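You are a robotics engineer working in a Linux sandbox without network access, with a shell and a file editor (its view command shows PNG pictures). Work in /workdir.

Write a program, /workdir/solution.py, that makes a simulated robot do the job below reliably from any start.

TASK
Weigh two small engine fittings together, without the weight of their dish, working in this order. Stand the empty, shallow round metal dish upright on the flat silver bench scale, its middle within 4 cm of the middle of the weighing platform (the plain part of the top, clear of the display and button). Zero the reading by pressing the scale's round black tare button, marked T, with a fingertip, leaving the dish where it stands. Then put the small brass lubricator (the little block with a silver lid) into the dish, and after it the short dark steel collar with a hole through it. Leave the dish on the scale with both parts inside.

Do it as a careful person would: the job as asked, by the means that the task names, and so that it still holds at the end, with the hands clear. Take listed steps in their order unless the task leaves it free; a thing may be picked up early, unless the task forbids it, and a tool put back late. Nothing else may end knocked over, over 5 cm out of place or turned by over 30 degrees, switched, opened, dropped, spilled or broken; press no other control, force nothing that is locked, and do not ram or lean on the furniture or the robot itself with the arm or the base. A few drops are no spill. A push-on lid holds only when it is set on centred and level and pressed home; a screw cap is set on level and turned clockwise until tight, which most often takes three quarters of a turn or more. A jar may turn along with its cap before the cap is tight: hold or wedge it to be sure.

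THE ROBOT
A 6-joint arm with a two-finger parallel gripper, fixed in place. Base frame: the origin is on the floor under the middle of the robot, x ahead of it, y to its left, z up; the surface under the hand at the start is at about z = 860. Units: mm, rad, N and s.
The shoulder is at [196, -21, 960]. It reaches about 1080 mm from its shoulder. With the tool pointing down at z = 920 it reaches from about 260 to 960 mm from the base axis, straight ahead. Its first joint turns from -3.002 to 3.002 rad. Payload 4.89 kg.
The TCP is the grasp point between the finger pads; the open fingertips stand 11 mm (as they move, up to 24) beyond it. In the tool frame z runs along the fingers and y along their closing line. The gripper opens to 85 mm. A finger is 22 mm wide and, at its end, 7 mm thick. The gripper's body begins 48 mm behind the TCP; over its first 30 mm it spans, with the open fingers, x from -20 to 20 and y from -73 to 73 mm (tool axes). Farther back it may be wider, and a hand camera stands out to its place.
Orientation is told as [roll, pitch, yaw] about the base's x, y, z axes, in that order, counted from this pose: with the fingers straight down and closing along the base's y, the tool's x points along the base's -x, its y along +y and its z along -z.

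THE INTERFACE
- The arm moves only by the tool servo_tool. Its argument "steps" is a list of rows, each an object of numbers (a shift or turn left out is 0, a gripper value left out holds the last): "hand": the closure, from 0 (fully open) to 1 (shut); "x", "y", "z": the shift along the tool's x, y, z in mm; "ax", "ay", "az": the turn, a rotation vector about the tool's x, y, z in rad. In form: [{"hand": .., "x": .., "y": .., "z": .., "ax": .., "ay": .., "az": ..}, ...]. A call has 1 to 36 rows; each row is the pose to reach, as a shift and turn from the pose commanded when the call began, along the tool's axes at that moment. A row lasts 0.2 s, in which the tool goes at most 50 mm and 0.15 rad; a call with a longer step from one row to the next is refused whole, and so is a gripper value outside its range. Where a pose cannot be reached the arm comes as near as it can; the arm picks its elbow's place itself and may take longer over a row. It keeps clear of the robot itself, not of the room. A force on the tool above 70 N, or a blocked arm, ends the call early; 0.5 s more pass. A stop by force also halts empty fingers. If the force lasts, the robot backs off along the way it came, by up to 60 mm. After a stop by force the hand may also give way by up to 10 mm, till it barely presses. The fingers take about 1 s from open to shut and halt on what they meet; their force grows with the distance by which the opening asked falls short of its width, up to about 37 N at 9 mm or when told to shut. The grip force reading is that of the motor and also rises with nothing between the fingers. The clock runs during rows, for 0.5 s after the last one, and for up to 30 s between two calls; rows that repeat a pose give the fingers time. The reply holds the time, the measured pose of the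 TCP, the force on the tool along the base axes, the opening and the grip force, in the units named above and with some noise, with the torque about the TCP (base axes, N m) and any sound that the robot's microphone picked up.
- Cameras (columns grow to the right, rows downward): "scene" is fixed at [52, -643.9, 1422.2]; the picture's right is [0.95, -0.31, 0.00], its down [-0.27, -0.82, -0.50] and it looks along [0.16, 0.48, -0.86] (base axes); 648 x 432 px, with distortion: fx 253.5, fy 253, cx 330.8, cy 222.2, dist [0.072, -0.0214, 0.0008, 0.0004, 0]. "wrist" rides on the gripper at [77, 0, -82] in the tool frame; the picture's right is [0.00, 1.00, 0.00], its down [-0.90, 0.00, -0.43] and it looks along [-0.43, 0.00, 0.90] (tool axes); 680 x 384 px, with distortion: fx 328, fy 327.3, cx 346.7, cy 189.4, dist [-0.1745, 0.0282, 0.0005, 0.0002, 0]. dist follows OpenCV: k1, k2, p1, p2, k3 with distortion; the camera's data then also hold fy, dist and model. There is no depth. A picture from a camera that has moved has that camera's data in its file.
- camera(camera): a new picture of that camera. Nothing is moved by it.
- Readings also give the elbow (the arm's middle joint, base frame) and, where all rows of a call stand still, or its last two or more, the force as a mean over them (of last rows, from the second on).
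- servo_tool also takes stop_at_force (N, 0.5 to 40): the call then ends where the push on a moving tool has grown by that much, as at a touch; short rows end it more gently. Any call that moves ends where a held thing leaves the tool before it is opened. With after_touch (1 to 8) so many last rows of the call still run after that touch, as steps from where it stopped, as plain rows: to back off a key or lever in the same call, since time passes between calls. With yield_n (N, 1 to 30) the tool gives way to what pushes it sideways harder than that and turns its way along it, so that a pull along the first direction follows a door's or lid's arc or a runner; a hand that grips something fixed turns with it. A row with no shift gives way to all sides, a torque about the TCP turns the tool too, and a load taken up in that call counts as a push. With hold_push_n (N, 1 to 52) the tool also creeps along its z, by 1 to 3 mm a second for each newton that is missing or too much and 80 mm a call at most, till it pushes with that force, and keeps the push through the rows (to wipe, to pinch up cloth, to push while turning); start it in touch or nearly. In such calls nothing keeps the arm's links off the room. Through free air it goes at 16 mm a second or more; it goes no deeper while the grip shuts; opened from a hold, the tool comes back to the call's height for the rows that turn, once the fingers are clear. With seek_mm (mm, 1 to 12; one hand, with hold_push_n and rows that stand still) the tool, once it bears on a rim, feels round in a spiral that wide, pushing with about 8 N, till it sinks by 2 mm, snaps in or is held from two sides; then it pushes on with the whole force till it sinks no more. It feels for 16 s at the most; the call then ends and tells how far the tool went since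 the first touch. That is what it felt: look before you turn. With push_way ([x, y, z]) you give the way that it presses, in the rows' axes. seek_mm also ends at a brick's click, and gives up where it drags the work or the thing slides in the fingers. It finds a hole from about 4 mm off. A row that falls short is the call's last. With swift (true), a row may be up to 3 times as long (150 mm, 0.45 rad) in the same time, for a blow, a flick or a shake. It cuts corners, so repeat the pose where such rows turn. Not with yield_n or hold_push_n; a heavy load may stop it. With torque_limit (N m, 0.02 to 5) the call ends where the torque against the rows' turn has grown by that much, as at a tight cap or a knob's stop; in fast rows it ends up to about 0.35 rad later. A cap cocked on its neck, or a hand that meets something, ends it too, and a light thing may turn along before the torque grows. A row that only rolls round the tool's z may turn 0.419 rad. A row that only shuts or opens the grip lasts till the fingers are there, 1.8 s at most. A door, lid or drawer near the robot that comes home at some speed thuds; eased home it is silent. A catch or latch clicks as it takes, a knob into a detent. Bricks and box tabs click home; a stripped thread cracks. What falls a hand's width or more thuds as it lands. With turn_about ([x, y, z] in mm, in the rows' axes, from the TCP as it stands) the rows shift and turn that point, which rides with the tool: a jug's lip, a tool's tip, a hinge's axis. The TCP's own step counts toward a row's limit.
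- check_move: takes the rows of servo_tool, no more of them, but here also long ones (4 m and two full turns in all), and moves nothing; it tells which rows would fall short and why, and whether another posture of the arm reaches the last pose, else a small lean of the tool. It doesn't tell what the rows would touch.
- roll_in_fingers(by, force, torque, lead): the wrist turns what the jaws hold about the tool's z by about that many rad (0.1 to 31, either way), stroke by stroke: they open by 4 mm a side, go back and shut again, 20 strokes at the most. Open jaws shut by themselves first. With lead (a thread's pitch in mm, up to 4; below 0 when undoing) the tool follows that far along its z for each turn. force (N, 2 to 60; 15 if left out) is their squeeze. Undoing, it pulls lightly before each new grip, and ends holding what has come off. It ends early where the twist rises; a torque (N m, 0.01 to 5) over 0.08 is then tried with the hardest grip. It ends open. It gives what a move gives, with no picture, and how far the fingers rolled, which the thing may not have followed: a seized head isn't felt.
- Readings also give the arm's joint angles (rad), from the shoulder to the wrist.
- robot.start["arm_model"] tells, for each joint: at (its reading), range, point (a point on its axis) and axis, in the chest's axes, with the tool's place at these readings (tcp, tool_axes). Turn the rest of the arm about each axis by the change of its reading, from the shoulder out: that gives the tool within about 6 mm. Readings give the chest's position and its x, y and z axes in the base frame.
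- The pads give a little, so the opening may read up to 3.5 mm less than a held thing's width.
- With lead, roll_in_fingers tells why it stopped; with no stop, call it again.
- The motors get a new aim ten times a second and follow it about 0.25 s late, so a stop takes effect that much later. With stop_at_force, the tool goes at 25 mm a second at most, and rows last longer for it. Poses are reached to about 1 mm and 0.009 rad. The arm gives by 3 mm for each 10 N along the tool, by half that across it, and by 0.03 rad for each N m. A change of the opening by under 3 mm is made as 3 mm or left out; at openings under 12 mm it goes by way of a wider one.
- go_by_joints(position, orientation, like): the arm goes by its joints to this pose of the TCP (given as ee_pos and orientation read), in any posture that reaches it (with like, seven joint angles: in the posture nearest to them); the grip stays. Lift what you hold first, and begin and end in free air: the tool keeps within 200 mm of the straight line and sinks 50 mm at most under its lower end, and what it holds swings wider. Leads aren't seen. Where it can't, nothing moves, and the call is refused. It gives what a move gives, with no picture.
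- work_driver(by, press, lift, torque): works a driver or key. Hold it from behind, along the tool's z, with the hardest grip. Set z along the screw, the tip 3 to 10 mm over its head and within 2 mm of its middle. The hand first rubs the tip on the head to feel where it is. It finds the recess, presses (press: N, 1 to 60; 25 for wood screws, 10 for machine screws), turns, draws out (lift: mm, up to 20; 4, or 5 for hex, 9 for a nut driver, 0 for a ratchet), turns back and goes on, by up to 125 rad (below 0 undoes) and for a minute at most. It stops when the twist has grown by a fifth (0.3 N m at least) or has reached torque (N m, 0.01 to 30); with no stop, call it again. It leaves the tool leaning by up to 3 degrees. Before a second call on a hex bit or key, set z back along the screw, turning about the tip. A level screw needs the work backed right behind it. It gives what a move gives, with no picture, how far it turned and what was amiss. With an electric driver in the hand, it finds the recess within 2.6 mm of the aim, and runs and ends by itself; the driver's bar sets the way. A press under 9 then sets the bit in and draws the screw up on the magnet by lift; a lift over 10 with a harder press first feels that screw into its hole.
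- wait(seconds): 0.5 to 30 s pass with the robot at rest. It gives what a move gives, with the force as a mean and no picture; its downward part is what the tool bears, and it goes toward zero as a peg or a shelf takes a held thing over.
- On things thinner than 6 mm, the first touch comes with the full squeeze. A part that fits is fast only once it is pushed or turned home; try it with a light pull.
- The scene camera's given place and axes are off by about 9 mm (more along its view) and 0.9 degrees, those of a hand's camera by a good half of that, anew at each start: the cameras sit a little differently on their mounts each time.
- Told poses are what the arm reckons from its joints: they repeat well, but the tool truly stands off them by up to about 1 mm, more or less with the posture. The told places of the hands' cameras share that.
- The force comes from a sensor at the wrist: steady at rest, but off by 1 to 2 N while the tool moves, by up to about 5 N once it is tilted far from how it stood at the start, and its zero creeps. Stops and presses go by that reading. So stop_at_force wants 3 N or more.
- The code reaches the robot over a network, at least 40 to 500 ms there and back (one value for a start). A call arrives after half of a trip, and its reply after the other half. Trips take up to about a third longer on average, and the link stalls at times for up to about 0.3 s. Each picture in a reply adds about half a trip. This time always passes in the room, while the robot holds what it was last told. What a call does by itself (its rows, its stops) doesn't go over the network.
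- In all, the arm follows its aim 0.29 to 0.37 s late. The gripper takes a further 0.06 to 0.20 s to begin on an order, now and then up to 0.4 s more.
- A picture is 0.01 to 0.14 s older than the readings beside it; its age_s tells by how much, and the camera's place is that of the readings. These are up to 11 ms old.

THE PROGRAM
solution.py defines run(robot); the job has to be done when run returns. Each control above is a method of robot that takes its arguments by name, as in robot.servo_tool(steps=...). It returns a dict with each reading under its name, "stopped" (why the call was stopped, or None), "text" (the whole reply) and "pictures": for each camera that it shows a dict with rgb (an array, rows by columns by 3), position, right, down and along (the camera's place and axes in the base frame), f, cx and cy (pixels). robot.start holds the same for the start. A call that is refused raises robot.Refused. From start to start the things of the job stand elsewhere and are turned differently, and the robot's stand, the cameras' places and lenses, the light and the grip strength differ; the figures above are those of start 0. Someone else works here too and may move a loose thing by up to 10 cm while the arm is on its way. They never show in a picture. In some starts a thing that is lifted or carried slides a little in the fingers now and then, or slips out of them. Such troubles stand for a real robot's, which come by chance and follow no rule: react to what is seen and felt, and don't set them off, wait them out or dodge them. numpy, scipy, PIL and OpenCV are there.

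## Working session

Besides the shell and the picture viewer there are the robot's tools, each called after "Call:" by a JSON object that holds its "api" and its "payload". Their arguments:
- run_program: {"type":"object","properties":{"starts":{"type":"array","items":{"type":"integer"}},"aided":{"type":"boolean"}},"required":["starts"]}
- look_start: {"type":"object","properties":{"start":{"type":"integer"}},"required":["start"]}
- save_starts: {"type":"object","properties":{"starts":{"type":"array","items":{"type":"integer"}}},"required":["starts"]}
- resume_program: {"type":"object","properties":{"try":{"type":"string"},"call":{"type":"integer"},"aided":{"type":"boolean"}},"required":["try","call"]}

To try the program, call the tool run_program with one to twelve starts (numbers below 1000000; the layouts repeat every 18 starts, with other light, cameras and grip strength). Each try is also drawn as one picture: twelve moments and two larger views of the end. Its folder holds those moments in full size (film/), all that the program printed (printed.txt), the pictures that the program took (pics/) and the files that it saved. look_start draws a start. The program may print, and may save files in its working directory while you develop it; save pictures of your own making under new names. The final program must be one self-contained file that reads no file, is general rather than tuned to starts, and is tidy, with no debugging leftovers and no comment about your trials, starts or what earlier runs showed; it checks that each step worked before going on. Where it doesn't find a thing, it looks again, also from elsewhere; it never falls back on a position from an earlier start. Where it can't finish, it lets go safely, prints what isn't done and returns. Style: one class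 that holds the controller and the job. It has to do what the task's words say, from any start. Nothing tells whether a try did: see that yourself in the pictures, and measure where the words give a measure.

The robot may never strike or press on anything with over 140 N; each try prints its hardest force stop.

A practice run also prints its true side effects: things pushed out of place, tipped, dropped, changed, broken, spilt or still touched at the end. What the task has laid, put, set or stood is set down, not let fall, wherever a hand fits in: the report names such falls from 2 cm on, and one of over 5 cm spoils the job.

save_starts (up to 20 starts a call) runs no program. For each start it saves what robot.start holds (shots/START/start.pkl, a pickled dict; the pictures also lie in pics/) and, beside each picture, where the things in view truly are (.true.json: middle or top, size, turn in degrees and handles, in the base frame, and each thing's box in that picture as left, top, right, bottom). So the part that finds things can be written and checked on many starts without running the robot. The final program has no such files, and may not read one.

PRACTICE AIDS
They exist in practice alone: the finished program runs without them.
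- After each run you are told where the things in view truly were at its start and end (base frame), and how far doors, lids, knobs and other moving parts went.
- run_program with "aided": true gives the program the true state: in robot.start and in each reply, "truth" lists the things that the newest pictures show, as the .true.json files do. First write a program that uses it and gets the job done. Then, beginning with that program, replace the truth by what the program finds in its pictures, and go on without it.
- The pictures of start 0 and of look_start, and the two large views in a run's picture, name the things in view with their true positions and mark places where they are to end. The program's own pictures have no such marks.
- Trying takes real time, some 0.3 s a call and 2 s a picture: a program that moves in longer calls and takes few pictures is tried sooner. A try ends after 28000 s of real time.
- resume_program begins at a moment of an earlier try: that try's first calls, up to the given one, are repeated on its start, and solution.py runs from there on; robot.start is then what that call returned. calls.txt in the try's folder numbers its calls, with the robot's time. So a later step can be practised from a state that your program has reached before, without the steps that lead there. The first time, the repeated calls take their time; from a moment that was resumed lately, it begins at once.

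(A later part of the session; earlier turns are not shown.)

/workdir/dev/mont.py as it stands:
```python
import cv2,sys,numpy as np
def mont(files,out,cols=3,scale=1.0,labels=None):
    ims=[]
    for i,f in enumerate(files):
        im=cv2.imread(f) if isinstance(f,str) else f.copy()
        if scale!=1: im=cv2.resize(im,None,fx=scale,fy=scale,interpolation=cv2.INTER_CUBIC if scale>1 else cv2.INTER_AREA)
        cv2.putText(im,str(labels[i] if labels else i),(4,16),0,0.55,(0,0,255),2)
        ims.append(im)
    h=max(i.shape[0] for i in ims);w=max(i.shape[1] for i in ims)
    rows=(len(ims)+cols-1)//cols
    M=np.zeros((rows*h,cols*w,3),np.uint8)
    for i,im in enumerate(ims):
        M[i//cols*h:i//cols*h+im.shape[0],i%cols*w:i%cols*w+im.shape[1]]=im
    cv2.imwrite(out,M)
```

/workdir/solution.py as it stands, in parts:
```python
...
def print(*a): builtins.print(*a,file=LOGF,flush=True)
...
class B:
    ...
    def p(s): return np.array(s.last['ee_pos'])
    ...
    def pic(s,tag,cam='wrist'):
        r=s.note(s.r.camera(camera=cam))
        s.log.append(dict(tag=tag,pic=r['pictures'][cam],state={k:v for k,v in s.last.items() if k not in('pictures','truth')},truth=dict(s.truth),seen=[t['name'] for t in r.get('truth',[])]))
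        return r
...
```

Call:
{"api": "run_program", "payload": {"starts": [1,3,4,5,6,7,8,9,10], "aided": true}}

```text
start 1: the program ran to its end; ended at 156 s after 87 calls; force stops 0; side effects: none; picture: runs/006_start1/film.png
truly, at the start (base frame, mm): weighing dish middle [510.0, -167.0, 878.0], turned 52.0 degrees; bench scale pan top [509.0, -661.0, 878.0], turned -132.0 degrees; bench scale tare button middle [395.0, -633.0, 879.0], slid to -0.0 (shut 0.0, open 2.0); brass lubricator middle [638.0, -200.0, 875.0], turned -142.0 degrees; dark spacer collar middle [534.0, -83.0, 871.0], turned -123.0 degrees; ink pad middle [338.0, -495.0, 868.0], turned -132.0 degrees; vice jaw middle [65.0, -545.0, 930.0], slid to 0.0 (shut 0.0, open 80.0); sponge middle [580.0, -442.0, 876.0]; bench scale middle [496.0, -649.0, 869.0], turned -132.0 degrees; job card middle [345.0, -742.0, 861.0], turned -129.0 degrees; pot of small nuts middle [634.0, -585.0, 898.0], turned -132.0 degrees
truly, at the end (base frame, mm): weighing dish middle [508.0, -659.0, 896.0], turned 16.0 degrees; bench scale pan top [509.0, -661.0, 878.0], turned -132.0 degrees; bench scale tare button middle [395.0, -633.0, 879.0], slid to -0.0 (shut 0.0, open 2.0); brass lubricator middle [518.0, -674.0, 897.0], turned -142.0 degrees; dark spacer collar middle [495.0, -642.0, 893.0], turned -107.0 degrees; bench scale middle [496.0, -649.0, 869.0], turned -132.0 degrees; pot of small nuts middle [634.0, -585.0, 898.0], turned -132.0 degrees; rubber stamp middle [491.0, -805.0, 899.0], turned -132.0 degrees; job card middle [345.0, -742.0, 861.0], turned -129.0 degrees; sponge middle [580.0, -442.0, 876.0]; ink pad middle [338.0, -495.0, 868.0], turned -132.0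 degrees; wire brush middle [657.0, -799.0, 880.0], turned -128.0 degrees; grease tin lid middle [390.0, -903.0, 913.0], turned -112.0 degrees; grease tin middle [390.0, -903.0, 888.0], turned -112.0 degrees; gauge lifting knob middle [831.0, -553.0, 1041.0], slid to -0.0 (shut 0.0, open 24.0); primer tin lid middle [472.0, -976.0, 913.0], turned -112.0 degrees
truly, parts that move: bench scale tare button slides from 0 (shut) to 2 (open) mm: -0 at the start, -0 to 1.1 on the way, -0 at the end; vice jaw slides from 0 (shut) to 80 (open) mm: 0 at the start, 0 to 0 on the way, 0 at the end; vice screw bar turns from 0 (shut) to 200 (open) degrees: 0 at the start, 0 to 0 on the way, 0 at the end; mesh rig crank turns from 0 (shut) to 360 (open) degrees: 0 at the start, 0 to 0 on the way, 0 at the end; test pump lever turns from 0 (shut) to 40 (open) degrees: -0 at the start, -0 to -0 on the way, -0 at the end; pump ram slides from 0 (shut) to 32 (open) mm: 0 at the start, 0 to 0 on the way, 0 at the end; gauge lifting knob slides from 0 (shut) to 24 (open) mm: -0 at the start, -0 to -0 on the way, -0 at the end; gauge needle turns from 0 (shut) to 350 (open) degrees: -0 at the start, -0 to -0 on the way, -0 at the end

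start 3: the program ran to its end; ended at 131 s after 87 calls; force stops 0; side effects: none; picture: runs/006_start3/film.png
truly, at the start (base frame, mm): weighing dish middle [380.0, -303.0, 878.0], turned 42.0 degrees; bench scale pan top [450.0, -699.0, 878.0], turned -138.0 degrees; bench scale tare button middle [340.0, -658.0, 879.0], slid to -0.0 (shut 0.0, open 2.0); brass lubricator middle [538.0, -250.0, 875.0], turned 169.0 degrees; dark spacer collar middle [496.0, -212.0, 871.0], turned -7.0 degrees; sponge middle [544.0, -489.0, 876.0]; mesh rig crank middle [736.0, -389.0, 900.0], turned to 0.0 degrees (shut 0.0, open 360.0); ink pad middle [298.0, -515.0, 868.0], turned -138.0 degrees
truly, at the end (base frame, mm): weighing dish middle [449.0, -698.0, 896.0], turned 26.0 degrees; bench scale pan top [450.0, -699.0, 878.0], turned -138.0 degrees; bench scale tare button middle [340.0, -658.0, 879.0], slid to -0.0 (shut 0.0, open 2.0); brass lubricator middle [459.0, -714.0, 897.0], turned -147.0 degrees; dark spacer collar middle [439.0, -683.0, 893.0], turned 20.0 degrees; bench scale middle [438.0, -685.0, 869.0], turned -138.0 degrees; pot of small nuts middle [582.0, -636.0, 898.0], turned -138.0 degrees; rubber stamp middle [416.0, -840.0, 899.0], turned -138.0 degrees; job card middle [278.0, -762.0, 861.0], turned -135.0 degrees; sponge middle [544.0, -489.0, 876.0]; ink pad middle [298.0, -515.0, 868.0], turned -138.0 degrees; wire brush middle [582.0, -852.0, 880.0], turned -134.0 degrees; grease tin lid middle [306.0, -926.0, 913.0], turned -118.0 degrees; grease tin middle [306.0, -926.0, 888.0], turned -118.0 degrees; gauge lifting knob middle [782.0, -625.0, 1041.0], slid to -0.0 (shut 0.0, open 24.0); primer tin lid middle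 [379.0, -1008.0, 913.0], turned -118.0 degrees
truly, parts that move: bench scale tare button slides from 0 (shut) to 2 (open) mm: -0 at the start, -0 to 1.4 on the way, -0 at the end; mesh rig crank turns from 0 (shut) to 360 (open) degrees: 0 at the start, 0 to 0 on the way, 0 at the end; vice jaw slides from 0 (shut) to 80 (open) mm: 0 at the start, 0 to 0 on the way, 0 at the end; vice screw bar turns from 0 (shut) to 200 (open) degrees: 0 at the start, 0 to 0 on the way, 0 at the end; test pump lever turns from 0 (shut) to 40 (open) degrees: -0 at the start, -0 to -0 on the way, -0 at the end; top tool chest drawer slides from 0 (shut) to 375 (open) mm: 0 at the start, 0 to 0 on the way, 0 at the end; gauge lifting knob slides from 0 (shut) to 24 (open) mm: -0 at the start, -0 to -0 on the way, -0 at the end; let-off valve turns from 0 (shut) to 90 (open) degrees: 0 at the start, 0 to 0 on the way, 0 at the end

start 4: the program ran to its end; ended at 135 s after 87 calls; force stops 0; side effects: none; picture: runs/006_start4/film.png
truly, at the start (base frame, mm): weighing dish middle [484.0, -252.0, 878.0], turned -87.0 degrees; bench scale pan top [368.0, -760.0, 878.0], turned -141.0 degrees; bench scale tare button middle [259.0, -714.0, 879.0], slid to -0.0 (shut 0.0, open 2.0); brass lubricator middle [288.0, -480.0, 875.0], turned -34.0 degrees; dark spacer collar middle [505.0, -426.0, 871.0], turned 154.0 degrees; steel parts tray middle [794.0, -286.0, 871.0], turned -141.0 degrees; mesh rig crank middle [668.0, -466.0, 900.0], turned to 0.0 degrees (shut 0.0, open 360.0)
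truly, at the end (base frame, mm): weighing dish middle [369.0, -762.0, 896.0], turned -124.0 degrees; bench scale pan top [368.0, -760.0, 878.0], turned -141.0 degrees; bench scale tare button middle [259.0, -714.0, 879.0], slid to -0.0 (shut 0.0, open 2.0); brass lubricator middle [361.0, -746.0, 897.0], turned 26.0 degrees; dark spacer collar middle [377.0, -780.0, 893.0], turned -169.0 degrees; bench scale middle [356.0, -746.0, 869.0], turned -141.0 degrees; pot of small nuts middle [503.0, -704.0, 898.0], turned -141.0 degrees; rubber stamp middle [326.0, -899.0, 899.0], turned -141.0 degrees; job card middle [193.0, -815.0, 861.0], turned -138.0 degrees; sponge middle [471.0, -555.0, 876.0]; ink pad middle [225.0, -569.0, 868.0], turned -141.0 degrees; wire brush middle [491.0, -920.0, 880.0], turned -137.0 degrees; grease tin lid middle [212.0, -980.0, 913.0], turned -121.0 degrees; grease tin middle [212.0, -980.0, 888.0], turned -121.0 degrees; gauge lifting knob middle [702.0, -704.0, 1041.0], slid to -0.0 (shut 0.0, open 24.0); primer tin lid middle [281.0, -1065.0, 913.0], turned -121.0 degrees
truly, parts that move: bench scale tare button slides from 0 (shut) to 2 (open) mm: -0 at the start, -0 to 1 on the way, -0 at the end; mesh rig crank turns from 0 (shut) to 360 (open) degrees: 0 at the start, 0 to 0 on the way, 0 at the end; vice jaw slides from 0 (shut) to 80 (open) mm: 0 at the start, 0 to 0 on the way, 0 at the end; vice screw bar turns from 0 (shut) to 200 (open) degrees: 0 at the start, 0 to 0 on the way, 0 at the end; test pump lever turns from 0 (shut) to 40 (open) degrees: -0 at the start, -0 to -0 on the way, -0 at the end; gauge lifting knob slides from 0 (shut) to 24 (open) mm: -0 at the start, -0 to -0 on the way, -0 at the end; pump ram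 slides from 0 (shut) to 32 (open) mm: 0 at the start, 0 to 0 on the way, 0 at the end; let-off valve turns from 0 (shut) to 90 (open) degrees: 0 at the start, 0 to 0 on the way, 0 at the end

start 5: the program ran to its end; ended at 157 s after 98 calls; force stops 0; side effects: none; picture: runs/006_start5/film.png
truly, at the start (base frame, mm): weighing dish middle [472.0, -319.0, 878.0], turned -158.0 degrees; bench scale pan top [443.0, -749.0, 878.0], turned -138.0 degrees; bench scale tare button middle [333.0, -708.0, 879.0], slid to -0.0 (shut 0.0, open 2.0); brass lubricator middle [466.0, -472.0, 875.0], turned 120.0 degrees; dark spacer collar middle [639.0, -267.0, 871.0], turned -65.0 degrees; vice jaw middle [15.0, -583.0, 930.0], slid to 0.0 (shut 0.0, open 80.0); vice screw bar middle [-35.0, -527.0, 906.0], turned to 0.0 degrees (shut 0.0, open 200.0); ink pad middle [293.0, -564.0, 868.0], turned -138.0 degrees; job card middle [271.0, -811.0, 861.0], turned -135.0 degrees
truly, at the end (base frame, mm): weighing dish middle [445.0, -750.0, 896.0], turned 176.0 degrees; bench scale pan top [443.0, -749.0, 878.0], turned -138.0 degrees; bench scale tare button middle [333.0, -708.0, 879.0], slid to -0.0 (shut 0.0, open 2.0); brass lubricator middle [436.0, -733.0, 897.0], turned 31.0 degrees; dark spacer collar middle [456.0, -765.0, 893.0], turned 169.0 degrees; bench scale middle [431.0, -735.0, 869.0], turned -138.0 degrees; pot of small nuts middle [576.0, -687.0, 898.0], turned -138.0 degrees; rubber stamp middle [408.0, -890.0, 899.0], turned -138.0 degrees; job card middle [271.0, -811.0, 861.0], turned -135.0 degrees; sponge middle [539.0, -540.0, 876.0]; ink pad middle [293.0, -564.0, 868.0], turned -138.0 degrees; wire brush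 middle [574.0, -903.0, 880.0], turned -134.0 degrees; grease tin lid middle [297.0, -975.0, 913.0], turned -118.0 degrees; grease tin middle [297.0, -975.0, 888.0], turned -118.0 degrees; gauge lifting knob middle [776.0, -678.0, 1041.0], slid to -0.0 (shut 0.0, open 24.0); primer tin lid middle [370.0, -1058.0, 913.0], turned -118.0 degrees
truly, parts that move: bench scale tare button slides from 0 (shut) to 2 (open) mm: -0 at the start, -0 to 1.3 on the way, -0 at the end; vice jaw slides from 0 (shut) to 80 (open) mm: 0 at the start, 0 to 0 on the way, 0 at the end; vice screw bar turns from 0 (shut) to 200 (open) degrees: 0 at the start, 0 to 0 on the way, 0 at the end; mesh rig crank turns from 0 (shut) to 360 (open) degrees: 0 at the start, 0 to 0 on the way, 0 at the end; gauge lifting knob slides from 0 (shut) to 24 (open) mm: -0 at the start, -0 to -0 on the way, -0 at the end; test pump lever turns from 0 (shut) to 40 (open) degrees: -0 at the start, -0 to -0 on the way, -0 at the end; degreaser spray trigger turns from 0 (shut) to 20 (open) degrees: -0 at the start, -0 to -0 on the way, -0 at the end; let-off valve turns from 0 (shut) to 90 (open) degrees: 0 at the start, 0 to 0 on the way, 0 at the end

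start 6: the program ran to its end; ended at 150 s after 87 calls; force stops 0; side effects: none; picture: runs/006_start6/film.png
truly, at the start (base frame, mm): weighing dish middle [568.0, -209.0, 878.0], turned -71.0 degrees; bench scale pan top [533.0, -716.0, 878.0], turned -135.0 degrees; bench scale tare button middle [421.0, -680.0, 879.0], slid to -0.0 (shut 0.0, open 2.0); brass lubricator middle [325.0, -391.0, 875.0], turned 101.0 degrees; dark spacer collar middle [714.0, -108.0, 871.0], turned 20.0 degrees; ink pad middle [373.0, -539.0, 868.0], turned -135.0 degrees; vice jaw middle [97.0, -572.0, 930.0], slid to 0.0 (shut 0.0, open 80.0); vice screw bar middle [45.0, -519.0, 906.0], turned to 0.0 degrees (shut 0.0, open 200.0); sponge middle [618.0, -502.0, 876.0]
truly, at the end (base frame, mm): weighing dish middle [534.0, -718.0, 896.0], turned -105.0 degrees; bench scale pan top [533.0, -716.0, 878.0], turned -135.0 degrees; bench scale tare button middle [421.0, -680.0, 879.0], slid to -0.0 (shut 0.0, open 2.0); brass lubricator middle [523.0, -703.0, 897.0], turned 37.0 degrees; dark spacer collar middle [545.0, -734.0, 893.0], turned -115.0 degrees; bench scale middle [521.0, -703.0, 869.0], turned -135.0 degrees; pot of small nuts middle [662.0, -648.0, 898.0], turned -135.0 degrees; rubber stamp middle [505.0, -858.0, 899.0], turned -135.0 degrees; job card middle [364.0, -787.0, 861.0], turned -132.0 degrees; sponge middle [618.0, -502.0, 876.0]; ink pad middle [373.0, -539.0, 868.0], turned -135.0 degrees; wire brush middle [671.0, -863.0, 880.0], turned -131.0 degrees; grease tin lid middle [399.0, -950.0, 913.0], turned -115.0 degrees; grease tin middle [399.0, -950.0, 888.0], turned -115.0 degrees; gauge lifting knob middle [861.0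, -629.0, 1041.0], slid to -0.0 (shut 0.0, open 24.0); primer tin lid middle [476.0, -1028.0, 913.0], turned -115.0 degrees
truly, parts that move: bench scale tare button slides from 0 (shut) to 2 (open) mm: -0 at the start, -0 to 1.3 on the way, -0 at the end; vice jaw slides from 0 (shut) to 80 (open) mm: 0 at the start, 0 to 0 on the way, 0 at the end; vice screw bar turns from 0 (shut) to 200 (open) degrees: 0 at the start, 0 to 0 on the way, 0 at the end; mesh rig crank turns from 0 (shut) to 360 (open) degrees: 0 at the start, 0 to 0 on the way, 0 at the end; gauge needle turns from 0 (shut) to 350 (open) degrees: -0 at the start, -0 to -0 on the way, -0 at the end; gauge lifting knob slides from 0 (shut) to 24 (open) mm: -0 at the start, -0 to -0 on the way, -0 at the end; top tool chest drawer slides from 0 (shut) to 375 (open) mm: 0 at the start, 0 to 0 on the way, 0 at the end; second tool chest drawer slides from 0 (shut) to 375 (open) mm: 0 at the start, 0 to 0 on the way, 0 at the end

start 7: the program ran to its end; ended at 183 s after 98 calls; force stops 0; side effects: none; picture: runs/006_start7/film.png
truly, at the start (base frame, mm): weighing dish middle [412.0, -259.0, 878.0], turned 153.0 degrees; bench scale pan top [421.0, -719.0, 878.0], turned -141.0 degrees; bench scale tare button middle [313.0, -673.0, 879.0], slid to -0.0 (shut 0.0, open 2.0); brass lubricator middle [579.0, -377.0, 875.0], turned -86.0 degrees; dark spacer collar middle [740.0, -295.0, 871.0], turned 138.0 degrees; ink pad middle [279.0, -528.0, 868.0], turned -141.0 degrees; sponge middle [526.0, -514.0, 876.0]
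truly, at the end (base frame, mm): weighing dish middle [420.0, -718.0, 896.0], turned 127.0 degrees; bench scale pan top [421.0, -719.0, 878.0], turned -141.0 degrees; bench scale tare button middle [313.0, -673.0, 879.0], slid to -0.0 (shut 0.0, open 2.0); brass lubricator middle [430.0, -736.0, 897.0], turned -150.0 degrees; dark spacer collar middle [410.0, -703.0, 893.0], turned 40.0 degrees; bench scale middle [410.0, -705.0, 869.0], turned -141.0 degrees; pot of small nuts middle [557.0, -663.0, 898.0], turned -141.0 degrees; rubber stamp middle [380.0, -858.0, 899.0], turned -141.0 degrees; job card middle [247.0, -774.0, 861.0], turned -138.0 degrees; sponge middle [526.0, -514.0, 876.0]; ink pad middle [279.0, -528.0, 868.0], turned -141.0 degrees; wire brush middle [545.0, -879.0, 880.0], turned -137.0 degrees; grease tin lid middle [265.0, -939.0, 913.0], turned -121.0 degrees; grease tin middle [265.0, -939.0, 888.0], turned -121.0 degrees; gauge lifting knob middle [756.0, -663.0, 1041.0], slid to -0.0 (shut 0.0, open 24.0); primer tin lid middle [334.0, -1024.0, 913.0], turned -121.0 degrees
truly, parts that move: bench scale tare button slides from 0 (shut) to 2 (open) mm: -0 at the start, -0 to 1.3 on the way, -0 at the end; vice jaw slides from 0 (shut) to 80 (open) mm: 0 at the start, 0 to 0 on the way, 0 at the end; vice screw bar turns from 0 (shut) to 200 (open) degrees: 0 at the start, 0 to 0 on the way, 0 at the end; mesh rig crank turns from 0 (shut) to 360 (open) degrees: 0 at the start, 0 to 0 on the way, 0 at the end; top tool chest drawer slides from 0 (shut) to 375 (open) mm: 0 at the start, 0 to 0 on the way, 0 at the end; gauge lifting knob slides from 0 (shut) to 24 (open) mm: -0 at the start, -0 to -0 on the way, -0 at the end; test pump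 lever turns from 0 (shut) to 40 (open) degrees: -0 at the start, -0 to -0 on the way, -0 at the end; let-off valve turns from 0 (shut) to 90 (open) degrees: 0 at the start, 0 to 0 on the way, 0 at the end

start 8: the program ran to its end; ended at 134 s after 87 calls; force stops 0; side effects: none; picture: runs/006_start8/film.png
truly, at the start (base frame, mm): weighing dish middle [511.0, -338.0, 878.0], turned -83.0 degrees; bench scale pan top [471.0, -747.0, 878.0], turned -138.0 degrees; bench scale tare button middle [360.0, -708.0, 879.0], slid to -0.0 (shut 0.0, open 2.0); brass lubricator middle [406.0, -374.0, 875.0], turned -49.0 degrees; dark spacer collar middle [387.0, -458.0, 871.0], turned -78.0 degrees; ink pad middle [317.0, -565.0, 868.0], turned -138.0 degrees; sponge middle [563.0, -537.0, 876.0]
truly, at the end (base frame, mm): weighing dish middle [470.0, -746.0, 896.0], turned -106.0 degrees; bench scale pan top [471.0, -747.0, 878.0], turned -138.0 degrees; bench scale tare button middle [360.0, -708.0, 879.0], slid to -0.0 (shut 0.0, open 2.0); brass lubricator middle [480.0, -761.0, 897.0], turned -148.0 degrees; dark spacer collar middle [460.0, -729.0, 893.0], turned -26.0 degrees; bench scale middle [459.0, -734.0, 869.0], turned -138.0 degrees; pot of small nuts middle [602.0, -684.0, 898.0], turned -138.0 degrees; rubber stamp middle [438.0, -889.0, 899.0], turned -138.0 degrees; job card middle [299.0, -812.0, 861.0], turned -135.0 degrees; sponge middle [563.0, -537.0, 876.0]; ink pad middle [317.0, -565.0, 868.0], turned -138.0 degrees; wire brush middle [603.0, -900.0, 880.0], turned -134.0 degrees; grease tin lid middle [327.0, -976.0, 913.0], turned -118.0 degrees; grease tin middle [327.0, -976.0, 888.0], turned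 -118.0 degrees; gauge lifting knob middle [802.0, -672.0, 1041.0], slid to -0.0 (shut 0.0, open 24.0); primer tin lid middle [402.0, -1057.0, 913.0], turned -118.0 degrees
truly, parts that move: bench scale tare button slides from 0 (shut) to 2 (open) mm: -0 at the start, -0 to 1.7 on the way, -0 at the end; vice jaw slides from 0 (shut) to 80 (open) mm: 0 at the start, 0 to 0 on the way, 0 at the end; vice screw bar turns from 0 (shut) to 200 (open) degrees: 0 at the start, 0 to 0 on the way, 0 at the end; mesh rig crank turns from 0 (shut) to 360 (open) degrees: 0 at the start, 0 to 0 on the way, 0 at the end; gauge lifting knob slides from 0 (shut) to 24 (open) mm: -0 at the start, -0 to -0 on the way, -0 at the end; test pump lever turns from 0 (shut) to 40 (open) degrees: -0 at the start, -0 to -0 on the way, -0 at the end; top tool chest drawer slides from 0 (shut) to 375 (open) mm: 0 at the start, 0 to 0 on the way, 0 at the end; second tool chest drawer slides from 0 (shut) to 375 (open) mm: 0 at the start, 0 to 0 on the way, 0 at the end

start 9: the program ran to its end; ended at 170 s after 87 calls; force stops 0; side effects: none; picture: runs/006_start9/film.png
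truly, at the start (base frame, mm): weighing dish middle [537.0, -213.0, 878.0], turned 4.0 degrees; bench scale pan top [435.0, -757.0, 878.0], turned -140.0 degrees; bench scale tare button middle [326.0, -713.0, 879.0], slid to -0.0 (shut 0.0, open 2.0); brass lubricator middle [389.0, -381.0, 875.0], turned -8.0 degrees; dark spacer collar middle [602.0, -326.0, 871.0], turned 178.0 degrees; sponge middle [536.0, -551.0, 876.0]; ink pad middle [289.0, -568.0, 868.0], turned -140.0 degrees; mesh rig crank middle [731.0, -458.0, 900.0], turned to 0.0 degrees (shut 0.0, open 360.0); pot of small nuts middle [569.0, -699.0, 898.0], turned -140.0 degrees
truly, at the end (base frame, mm): weighing dish middle [435.0, -759.0, 896.0], turned -35.0 degrees; bench scale pan top [435.0, -757.0, 878.0], turned -140.0 degrees; bench scale tare button middle [326.0, -713.0, 879.0], slid to -0.0 (shut 0.0, open 2.0); brass lubricator middle [424.0, -743.0, 897.0], turned 30.0 degrees; dark spacer collar middle [444.0, -777.0, 893.0], turned 56.0 degrees; bench scale middle [423.0, -743.0, 869.0], turned -140.0 degrees; pot of small nuts middle [569.0, -699.0, 898.0], turned -140.0 degrees; rubber stamp middle [396.0, -897.0, 899.0], turned -140.0 degrees; job card middle [261.0, -814.0, 861.0], turned -137.0 degrees; sponge middle [536.0, -551.0, 876.0]; ink pad middle [289.0, -568.0, 868.0], turned -140.0 degrees; wire brush middle [561.0, -915.0, 880.0], turned -136.0 degrees; grease tin lid middle [282.0, -979.0, 913.0], turned -120.0 degrees; grease tin middle [282.0, -979.0, 888.0], turned -120.0 degrees; gauge lifting knob middle [769.0, -696.0, 1041.0], slid to -0.0 (shut 0.0, open 24.0); primer tin lid middle [353.0, -1064.0, 913.0], turned -120.0 degrees
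truly, parts that move: bench scale tare button slides from 0 (shut) to 2 (open) mm: -0 at the start, -0 to 1.3 on the way, -0 at the end; mesh rig crank turns from 0 (shut) to 360 (open) degrees: 0 at the start, 0 to 0 on the way, 0 at the end; vice jaw slides from 0 (shut) to 80 (open) mm: 0 at the start, 0 to 0 on the way, 0 at the end; vice screw bar turns from 0 (shut) to 200 (open) degrees: 0 at the start, 0 to 0 on the way, 0 at the end; gauge lifting knob slides from 0 (shut) to 24 (open) mm: -0 at the start, -0 to -0 on the way, -0 at the end; test pump lever turns from 0 (shut) to 40 (open) degrees: -0 at the start, -0 to -0 on the way, -0 at the end; degreaser spray trigger turns from 0 (shut) to 20 (open) degrees: -0 at the start, -0 to -0 on the way, -0 at the end; pump ram slides from 0 (shut) to 32 (open) mm: 0 at the start, 0 to 0 on the way, 0 at the end

start 10: the program ran to its end; ended at 164 s after 92 calls; force stops 0; side effects: none; picture: runs/006_start10/film.png
truly, at the start (base frame, mm): weighing dish middle [353.0, -309.0, 878.0], turned 123.0 degrees; bench scale pan top [487.0, -664.0, 878.0], turned -131.0 degrees; bench scale tare button middle [372.0, -638.0, 879.0], slid to -0.0 (shut 0.0, open 2.0); brass lubricator middle [522.0, -338.0, 875.0], turned 28.0 degrees; dark spacer collar middle [590.0, -302.0, 871.0], turned -129.0 degrees; vice jaw middle [40.0, -558.0, 930.0], slid to 0.0 (shut 0.0, open 80.0); vice screw bar middle [-17.0, -509.0, 906.0], turned to 0.0 degrees (shut 0.0, open 200.0); ink pad middle [313.0, -502.0, 868.0], turned -131.0 degrees; job card middle [324.0, -749.0, 861.0], turned -128.0 degrees
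truly, at the end (base frame, mm): weighing dish middle [489.0, -666.0, 896.0], turned 109.0 degrees; bench scale pan top [487.0, -664.0, 878.0], turned -131.0 degrees; bench scale tare button middle [372.0, -638.0, 879.0], slid to -0.0 (shut 0.0, open 2.0); brass lubricator middle [477.0, -650.0, 897.0], turned 35.0 degrees; dark spacer collar middle [500.0, -682.0, 893.0], turned -98.0 degrees; bench scale middle [473.0, -653.0, 869.0], turned -131.0 degrees; pot of small nuts middle [610.0, -586.0, 898.0], turned -131.0 degrees; rubber stamp middle [471.0, -809.0, 899.0], turned -131.0 degrees; job card middle [324.0, -749.0, 861.0], turned -128.0 degrees; sponge middle [553.0, -445.0, 876.0]; ink pad middle [313.0, -502.0, 868.0], turned -131.0 degrees; wire brush middle [637.0, -800.0, 880.0], turned -127.0 degrees; grease tin lid middle [372.0, -909.0, 913.0], turned -111.0 degrees; grease tin middle [372.0, -909.0, 888.0], turned -111.0 degrees; gauge lifting knob middle [806.0, -550.0, 1041.0], slid to -0.0 (shut 0.0, open 24.0); primer tin lid middle [455.0, -980.0, 913.0], turned -111.0 degrees
truly, parts that move: bench scale tare button slides from 0 (shut) to 2 (open) mm: -0 at the start, -0 to 1.6 on the way, -0 at the end; vice jaw slides from 0 (shut) to 80 (open) mm: 0 at the start, 0 to 0 on the way, 0 at the end; vice screw bar turns from 0 (shut) to 200 (open) degrees: 0 at the start, 0 to 0 on the way, 0 at the end; mesh rig crank turns from 0 (shut) to 360 (open) degrees: 0 at the start, 0 to 0 on the way, 0 at the end; gauge lifting knob slides from 0 (shut) to 24 (open) mm: -0 at the start, -0 to -0 on the way, -0 at the end; pump ram slides from 0 (shut) to 32 (open) mm: 0 at the start, 0 to 0 on the way, 0 at the end; gauge needle turns from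 0 (shut) to 350 (open) degrees: -0 at the start, -0 to -0 on the way, -0 at the end; let-off valve turns from 0 (shut) to 90 (open) degrees: 0 at the start, 0 to 0 on the way, 0 at the end
```

```bash
cd /workdir; for s in 1 3 4 5 6 7 8 9 10; do echo "== $s"; f=runs/006_start$s/trace.txt; grep -E "touch at|heard|left the tool" $f | grep -v ^stopped| cut -c1-150; grep -m3 "TRUTH moved weighing" $f | head -1;  grep -m1 "^grip 1" $f; done; grep -B3 -A22 "left the tool" runs/006_start5/trace.txt | grep -E "TRUTH|heard" | head; echo; grep -B3 -A22 "left the tool" runs/006_start7/trace.txt | grep -E "TRUTH|heard" | head; echo;  grep -B3 -A22 "left the tool" runs/006_start10/trace.txt | grep -E "TRUTH|heard" | head
```

```text
== 1
touch at 877.8000000000001 
heard: click
touch at 881.6999999999999 
touch at 881.4000000000001 
   TRUTH moved weighing dish [511.0, -167.0, 878.0] -> [510.0, -167.0, 943.0] 1 50.0
grip 1 [497.5, -207.4, 898.9] F [0.1, 0.1, 0.6] w 5.2 29.5 t 36.6 None
== 3
touch at 878.0 
heard: click
touch at 882.4 
touch at 882.1 
   TRUTH moved weighing dish [380.0, -302.0, 878.0] -> [380.0, -301.0, 943.0] 0 45.0
grip 1 [353.8, -336.0, 898.8] F [0.7, -0.3, 0.0] w 4.8 17.8 t 30.0 None
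== 4
touch at 878.0 
heard: click
touch at 882.1999999999999 
touch at 881.9 
   TRUTH moved weighing dish [483.0, -252.0, 878.0] -> [484.0, -251.0, 943.0] 0 -88.0
grip 1 [503.4, -214.9, 898.7] F [-0.5, -0.1, 0.1] w 5.1 20.6 t 31.4 None
== 5
touch at 878.6 
heard: click
touch at 882.3000000000001 
touch at 882.1 
   TRUTH moved weighing dish [472.0, -319.0, 878.0] -> [473.0, -319.0, 943.0] 1 -158.0
grip 1 [495.3, -283.5, 898.8] F [-0.1, -0.3, 0.8] w 4.4 32.8 t 30.3 None
== 6
touch at 878.2 
heard: click
touch at 886.4 
touch at 881.8 
   TRUTH moved weighing dish [568.0, -209.0, 878.0] -> [567.0, -209.0, 943.0] 0 -71.0
grip 1 [553.5, -249.2, 898.5] F [-0.1, 0.3, 0.6] w 4.1 25.2 t 34.0 None
== 7
touch at 877.9 
heard: click
touch at 882.1 
touch at 882.0 
   TRUTH moved weighing dish [412.0, -260.0, 878.0] -> [412.0, -259.0, 942.0] 1 154.0
grip 1 [434.6, -223.2, 899.2] F [-0.1, -0.3, 0.4] w 4.9 36.7 t 38.2 None
== 8
touch at 878.0 
heard: click
touch at 882.1 
touch at 882.0 
   TRUTH moved weighing dish [511.0, -338.0, 878.0] -> [512.0, -338.0, 943.0] 0 -82.0
grip 1 [534.6, -303.0, 898.7] F [-0.7, -0.3, 0.6] w 4.4 24.2 t 30.4 None
== 9
touch at 877.9 
heard: click
touch at 882.0 
touch at 881.9 
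   TRUTH moved weighing dish [536.0, -213.0, 878.0] -> [538.0, -213.0, 943.0] 1 4.0
grip 1 [551.9, -173.2, 899.0] F [0.1, 0.6, 0.1] w 3.5 33.8 t 39.8 None
== 10
touch at 878.1 
heard: click
touch at 882.1 
touch at 882.2 
   TRUTH moved weighing dish [353.0, -309.0, 878.0] -> [353.0, -308.0, 942.0] 0 123.0
grip 1 [325.4, -341.5, 899.1] F [0.0, 0.4, 0.3] w 5.2 18.1 t 36.7 None
```

```bash
cd /workdir; for s in 1 3 4 5 6 7 8 9 10; do echo "== $s"; cd dev; python3 - $s <<'E'
import pickle,sys
L=pickle.load(open(f'../runs/006_start{sys.argv[1]}/log.pkl','rb'))
out=[]
for l in L:
    w=l['tag'].split(' ',1)
    if w[0] in('look','lifted','lost') or (w[0]=='carry'):
        t=l['truth'][w[1]]
        dz=t['centre'][2]-l['state']['ee_pos'][2]
        out.append(f"{w[0][:4]}-{w[1].split()[-1][:3]}"+(f"{[int(x) for x in t['centre']]}" if w[0] in('look','lost') else f"({dz:.0f},t{t['tilt']},w{l['state']['grip_width']:.0f})"))
print(' '.join(out))
E
cd ..; done; grep -h -i stopped runs/006_start*/trace.txt | grep -v "as much as was asked" | cut -c1-250
```

```text
== 1
look-dis[510, -167, 878] lift-dis(-21,t1,w5) carr-dis(-21,t1,w5) carr-dis(-20,t0,w5) look-lub[638, -200, 875] lift-lub(-14,t0,w24) carr-lub(-15,t1,w24) carr-lub(-14,t0,w24) look-col[534, -83, 871] lift-col(-17,t1,w28) carr-col(-16,t0,w28) carr-col(-16,t0,w28)
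== 3
look-dis[380, -303, 878] lift-dis(-21,t0,w5) carr-dis(-20,t0,w5) carr-dis(-21,t0,w5) look-lub[538, -250, 875] lift-lub(-15,t0,w24) carr-lub(-15,t0,w24) carr-lub(-16,t0,w24) look-col[496, -212, 871] lift-col(-17,t0,w28) carr-col(-17,t1,w28) carr-col(-17,t0,w28)
== 4
look-dis[484, -252, 878] lift-dis(-21,t0,w5) carr-dis(-21,t0,w5) carr-dis(-21,t0,w5) look-lub[288, -480, 875] lift-lub(-14,t1,w24) carr-lub(-14,t0,w24) carr-lub(-14,t0,w24) look-col[505, -426, 871] lift-col(-17,t0,w28) carr-col(-17,t0,w28) carr-col(-18,t0,w28)
== 5
look-dis[472, -319, 878] lift-dis(-21,t1,w4) carr-dis(-21,t0,w4) carr-dis(-22,t0,w4) look-lub[466, -472, 875] lift-lub(-80,t0,w0) look-lub[394, -501, 875] lift-lub(-15,t0,w24) carr-lub(-15,t0,w24) carr-lub(-15,t0,w24) look-col[639, -267, 871] lift-col(-17,t1,w28) carr-col(-17,t0,w28) carr-col(-17,t1,w28)
== 6
look-dis[568, -209, 878] lift-dis(-21,t0,w4) carr-dis(-20,t1,w4) carr-dis(-21,t0,w4) look-lub[325, -391, 875] lift-lub(-15,t0,w24) carr-lub(-19,t0,w24) carr-lub(-19,t0,w24) look-col[714, -108, 871] lift-col(-17,t0,w28) carr-col(-17,t0,w28) carr-col(-17,t0,w28)
== 7
look-dis[412, -259, 878] lift-dis(-21,t1,w5) carr-dis(-22,t0,w5) carr-dis(-21,t0,w5) look-lub[579, -377, 875] lift-lub(-79,t0,w0) look-lub[645, -363, 875] lift-lub(-15,t0,w24) carr-lub(-14,t0,w24) carr-lub(-14,t1,w24) look-col[740, -295, 871] lift-col(-18,t0,w28) carr-col(-17,t0,w28) carr-col(-17,t0,w28)
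== 8
look-dis[511, -338, 878] lift-dis(-21,t0,w4) carr-dis(-21,t1,w4) carr-dis(-21,t0,w4) look-lub[406, -374, 875] lift-lub(-15,t0,w24) carr-lub(-14,t0,w24) carr-lub(-14,t0,w24) look-col[387, -458, 871] lift-col(-18,t1,w28) carr-col(-17,t1,w28) carr-col(-17,t0,w28)
== 9
look-dis[537, -213, 878] lift-dis(-21,t1,w4) carr-dis(-21,t1,w4) carr-dis(-21,t0,w4) look-lub[389, -381, 875] lift-lub(-14,t0,w24) carr-lub(-14,t0,w24) carr-lub(-14,t0,w24) look-col[602, -326, 871] lift-col(-17,t0,w28) carr-col(-18,t0,w28) carr-col(-17,t0,w28)
== 10
look-dis[353, -309, 878] lift-dis(-22,t0,w5) carr-dis(-21,t0,w5) carr-dis(-22,t0,w5) look-lub[522, -338, 875] lift-lub(-14,t1,w24) carr-lub(-14,t0,w24) carr-lub(-14,t0,w24) look-col[590, -302, 871] look-col[529, -259, 871] lift-col(-17,t1,w28) carr-col(-17,t0,w28) carr-col(-17,t0,w28)
```

```bash
cd /workdir; grep -B5 -A1 -m1 "^grip 1 .* w 0.0" runs/006_start5/trace.txt | cut -c1-170; cd dev; cat > data.py <<'E'
import pickle,glob
def load(run): return pickle.load(open(f'/workdir/runs/{run}/log.pkl','rb'))
RUNS=['005_start0']+[f'006_start{s}' for s in (1,3,4,5,6,7,8,9,10)]
E
python3 - <<'E'
from data import *
from mont import *
ims=[];lab=[]
for r in RUNS[1:]:
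    L=load(r); ims.append(L[2]['pic']['rgb'][:,:,::-1]); lab.append(r)
mont(ims,'a.png',cols=3,labels=lab,scale=0.85)
E
```

```text
move [ 480.1 -486.2 1000. ] -0.79 -> [480.2, -486.4, 1000.4] [0.004, 0.002, -0.794] F [-0.4, -0.2, -0.4] w 85.1 0.0 t 66.5 None
move [ 470.3 -469.5  950. ] 0.52 -> [469.6, -469.8, 949.6] [-0.004, 0.002, 0.527] F [-0.1, 0.1, -0.2] w 85.1 0.0 t 70.1 None
grip 0.48235294117647054 [469.6, -469.8, 949.6] F [-0.1, -0.1, -0.3] w 44.8 0.1 t 72.1 None
   TRUTH moved brass lubricator [466.0, -472.0, 875.0] -> [394.0, -501.0, 875.0] 0 123.0
move [ 470.3 -469.5  889.5] 0.52 -> [470.4, -469.5, 889.7] [-0.004, 0.002, 0.527] F [-0.1, 0.2, 0.3] w 44.8 0.0 t 75.5 None
grip 1 [470.4, -469.5, 889.7] F [-0.5, -0.3, 0.0] w 0.0 28.5 t 77.4 None
move [ 470.3 -469.5  954.5] 0.53 -> [470.3, -469.0, 954.6] [-0.003, 0.002, 0.527] F [-0.2, -0.3, -0.3] w 0.0 28.7 t 79.2 None
```

View /workdir/dev/a.png

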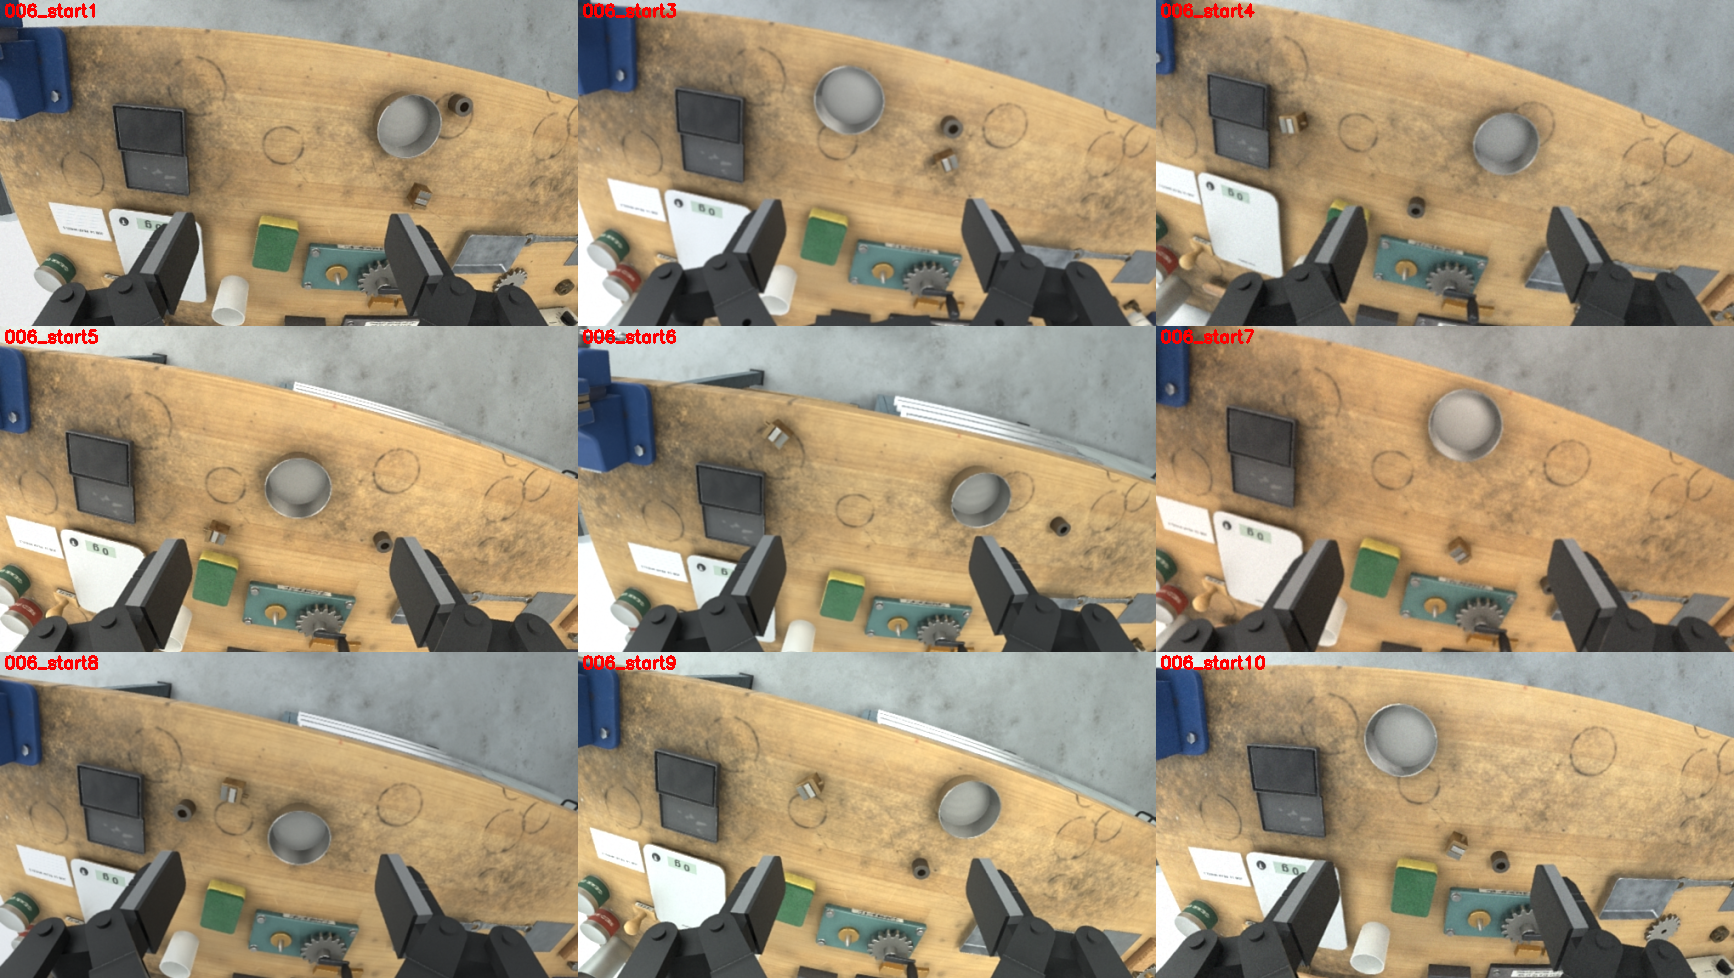

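```bash
cd /workdir/dev; cat > per.py <<'E'
import numpy as np, cv2
from types import SimpleNamespace as NS
from scipy.optimize import least_squares
from scipy.spatial.transform import Rotation as Rot
BENCH=860.
def tool_axes(rpy): return Rot.from_euler('xyz',rpy).as_matrix()@np.diag([-1.,1,-1])
class Eye:
    def __init__(s):
        s.mount=np.zeros(6); s.views=[]; s.pairs=[]; s.sift=cv2.SIFT_create(900,contrastThreshold=0.01)
    def add(s,pic,state):
        v=NS(rgb=pic['rgb'],told_at=np.array(pic['position'],float),
             told_axes=Rot.from_matrix(np.array([pic['right'],pic['down'],pic['along']]).T).as_matrix(),
             K=np.array([[pic['f'],0,pic['cx']],[0,pic['fy'],pic['cy']],[0,0,1]]),dist=np.array(pic['dist'],float))
        v.free=s.hand_mask(v,state)
        return v
    def pose(s,v,m=None):
        m=s.mount if m is None else m
        return v.told_at+v.told_axes@m[:3], v.told_axes@Rot.from_rotvec(m[3:]).as_matrix()
    def project(s,v,P):
        at,ax=s.pose(v)
        c=(np.asarray(P,float)-at)@ax
        z=np.maximum(c[...,2],1e-3); x=c[...,0]/z; y=c[...,1]/z
        r2=np.minimum(x*x+y*y,4)
        k1,k2,p1,p2,k3=v.dist
        g=1+r2*(k1+r2*(k2+r2*k3))
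        return np.stack([v.K[0,0]*(x*g+2*p1*x*y+p2*(r2+2*x*x))+v.K[0,2],v.K[1,1]*(y*g+p1*(r2+2*y*y)+2*p2*x*y)+v.K[1,2]],-1)
    def hand_mask(s,v,state):
        w=state['grip_width']/2; tip=tip_reach(state['grip_width'])
        free=np.full(v.rgb.shape[:2],255,np.uint8)
        for side in (-1,1):
            for block in ([(11,w,tip),(11,w+7,tip),(11,w+13,tip-10),(11,w,tip-38),(11,w+13,tip-38)],
                          [(20,w-1,tip-36),(20,w+32,tip-38),(20,75,-50),(20,max(w-35,0),-60)]):
                P=np.array([(e*x,side*y,z) for x,y,z in block for e in (-1,1)])
                uv=s.project(v,P@tool_axes(state['orientation']).T+state['ee_pos'])
                cv2.fillConvexPoly(free,cv2.convexHull(np.round(uv).astype(np.int32)),0)
        return cv2.erode(free,np.ones((3,3),np.uint8),iterations=12 if not s.mount.any() else 4)
    def on_bench(s,v,rays,m=None,z=BENCH):
        at,ax=s.pose(v,m); r=rays@ax.T
        return at[:2]+r[:,:2]*((z-at[2])/r[:,2:])
    def calibrate(s,views):
        feats=[]
        for v in views:
            k,d=s.sift.detectAndCompute(cv2.cvtColor(v.rgb,cv2.COLOR_RGB2GRAY),v.free&(255*wood(v.rgb).astype(np.uint8)))
            uv=np.array([p.pt for p in k])
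            n=cv2.undistortPointsIter(uv[:,None],v.K,v.dist,None,None,(3,30,1e-7))[:,0]
            feats.append((v,np.c_[n,np.ones(len(n))],d))
        pairs=[]
        for i,(a,ra,da) in enumerate(feats):
            for b,rb,db in feats[:i]:
                m=[p for p,q in cv2.BFMatcher().knnMatch(da,db,k=2) if p.distance<0.75*q.distance]
                A=ra[[p.queryIdx for p in m]];B=rb[[p.trainIdx for p in m]]
                ok=np.linalg.norm(s.on_bench(a,A)-s.on_bench(b,B),axis=1)<25
                if ok.sum()>5: pairs.append((a,A[ok],b,B[ok]))
        prior=np.array([3,3,3,.007,.007,.007])
        def res(m): return np.concatenate([(s.on_bench(a,A,m)-s.on_bench(b,B,m)).ravel() for a,A,b,B in pairs]+[m/prior])
        m=s.mount
        for fs in (4,0.7): m=least_squares(res,m,loss='soft_l1' if fs>1 else 'cauchy',f_scale=fs,x_scale=prior).x
        s.mount=m
        return len(res(m))//2,np.median(np.abs(res(m)))
    def plan(s,v,c,z,half,res,yaw=0):
        g=np.arange(-round(half/res),round(half/res)+1)*res
        X,Y=np.meshgrid(g,g); ca,sa=np.cos(yaw),np.sin(yaw)
        uv=s.project(v,np.stack([c[0]+ca*X-sa*Y,c[1]+sa*X+ca*Y,np.full_like(X,z)],-1)).astype(np.float32)
        return cv2.remap(v.rgb,uv,None,cv2.INTER_LINEAR,borderMode=cv2.BORDER_REPLICATE),cv2.remap(v.free,uv,None,cv2.INTER_NEAREST)>0
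def tip_reach(w): return 24-13*(w/85)**2.5
def wood(rgb):
    h=cv2.cvtColor(cv2.GaussianBlur(rgb,(0,0),1.2),cv2.COLOR_RGB2HSV)
    return (h[...,0]>=8)&(h[...,0]<=24)&(h[...,1]>45)
E
python3 - <<'E'
from data import *
from per import *
from mont import mont
import time,pickle
np.set_printoptions(suppress=True,precision=2,linewidth=150)
M={}
for r in RUNS:
    L=load(r); e=Eye(); V=[e.add(l['pic'],l['state']) for l in L]
    t=time.time()
    for n in (7,8,10,len(V)):
        e.mount=np.zeros(6); q=e.calibrate(V[:n] if n<11 else [v for v,l in zip(V,L) if l['tag'].split()[0] in('survey','look','hover','scale')])
        print(r if n==7 else ' '*len(r),n,e.mount[:3],np.degrees(e.mount[3:]),q[0],round(q[1],2),round(time.time()-t,1))
        if n==8: M[r]=e.mount
pickle.dump(M,open('mounts.pkl','wb'))
E
```

```text
005_start0 7 [ 4.59 -0.97 -9.83] [0.05 0.49 0.12] 687 0.25 0.5
           8 [ 4.55 -0.88 -9.81] [0.06 0.49 0.12] 777 0.24 1.0
           10 [ 4.55 -1.23 -9.86] [0.02 0.5  0.12] 1263 0.21 1.6
           47 [ 4.33 -1.22 -9.75] [-0.01  0.53  0.11] 10404 0.22 3.4
006_start1 7 [ 1.75 -0.28 -6.04] [-0.06  0.33 -0.33] 561 0.33 0.4
           8 [ 1.72 -0.57 -6.17] [-0.1   0.32 -0.34] 659 0.38 0.9
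           10 [ 1.65 -0.29 -6.12] [-0.06  0.33 -0.33] 1116 0.31 1.5
           29 [ 1.84 -0.07 -6.05] [-0.05  0.36 -0.37] 3166 0.33 2.6
006_start3 7 [  2.69   3.85 -15.2 ] [-0.22 -0.46  0.28] 1035 0.29 0.4
           8 [  2.7    3.78 -15.22] [-0.22 -0.46  0.28] 1102 0.3 0.9
           10 [  2.39   3.3  -15.02] [-0.25 -0.44  0.3 ] 1769 0.3 1.6
           29 [  2.12   3.48 -14.97] [-0.25 -0.41  0.29] 5832 0.29 2.9
006_start4 7 [ -0.04   1.07 -10.81] [-0.05 -0.35 -0.25] 966 0.48 0.4
           8 [ -0.04   1.03 -10.81] [-0.06 -0.35 -0.25] 984 0.48 0.9
           10 [ -0.38   0.36 -10.57] [-0.09 -0.33 -0.22] 1528 0.48 1.5
           29 [ -1.15   1.2  -10.67] [-0.07 -0.34 -0.19] 3109 0.44 2.6
006_start5 7 [2.79 1.11 3.15] [-0.33  0.32  0.51] 858 0.27 0.4
           8 [2.78 1.1  3.13] [-0.33  0.32  0.5 ] 902 0.28 0.9
           10 [2.79 0.86 3.19] [-0.36  0.33  0.5 ] 1531 0.25 1.6
           32 [2.71 0.34 3.17] [-0.38  0.35  0.49] 4428 0.26 3.0
006_start6 7 [-1.39  0.13 -8.06] [ 0.04  0.33 -0.21] 1038 0.26 0.4
           8 [-1.4   0.17 -8.05] [ 0.04  0.33 -0.21] 1078 0.26 1.0
           10 [-1.47  0.25 -8.04] [ 0.05  0.34 -0.2 ] 1741 0.22 1.6
           29 [-1.71  0.35 -7.9 ] [ 0.07  0.34 -0.19] 4796 0.22 2.8
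006_start7 7 [3.09 1.65 5.94] [0.15 0.57 0.13] 1074 0.4 0.5
           8 [3.12 1.62 5.92] [0.15 0.56 0.13] 1132 0.4 1.1
           10 [2.97 1.75 5.91] [0.16 0.57 0.14] 1697 0.38 1.8
           32 [2.73 1.47 5.95] [0.15 0.57 0.15] 3933 0.38 3.3
006_start8 7 [ 7.17  4.96 -2.83] [-0.16  0.4  -0.65] 1139 0.22 0.5
           8 [ 7.17  4.97 -2.83] [-0.16  0.4  -0.65] 1182 0.22 1.1
           10 [ 7.13  4.42 -2.84] [-0.22  0.41 -0.64] 1964 0.2 1.8
           29 [ 7.05  4.25 -2.83] [-0.21  0.4  -0.63] 5390 0.22 3.2
006_start9 7 [ 0.28  1.83 -9.68] [-0.36 -0.09 -0.76] 988 0.24 0.5
           8 [ 0.27  1.87 -9.67] [-0.36 -0.09 -0.76] 1020 0.24 1.0
           10 [ 0.22  2.05 -9.67] [-0.34 -0.08 -0.76] 1509 0.25 1.7
           29 [-0.1   1.78 -9.58] [-0.34 -0.06 -0.74] 4224 0.26 3.0
006_start10 7 [ 7.56  2.02 -2.43] [ 0.63  0.6  -0.79] 341 0.37 0.4
            8 [ 7.6   1.82 -2.49] [ 0.61  0.59 -0.79] 401 0.39 0.9
            10 [ 7.31  0.93 -2.38] [ 0.53  0.59 -0.78] 770 0.34 1.5
            31 [ 6.77  1.53 -2.18] [ 0.55  0.61 -0.76] 3283 0.34 2.8
```

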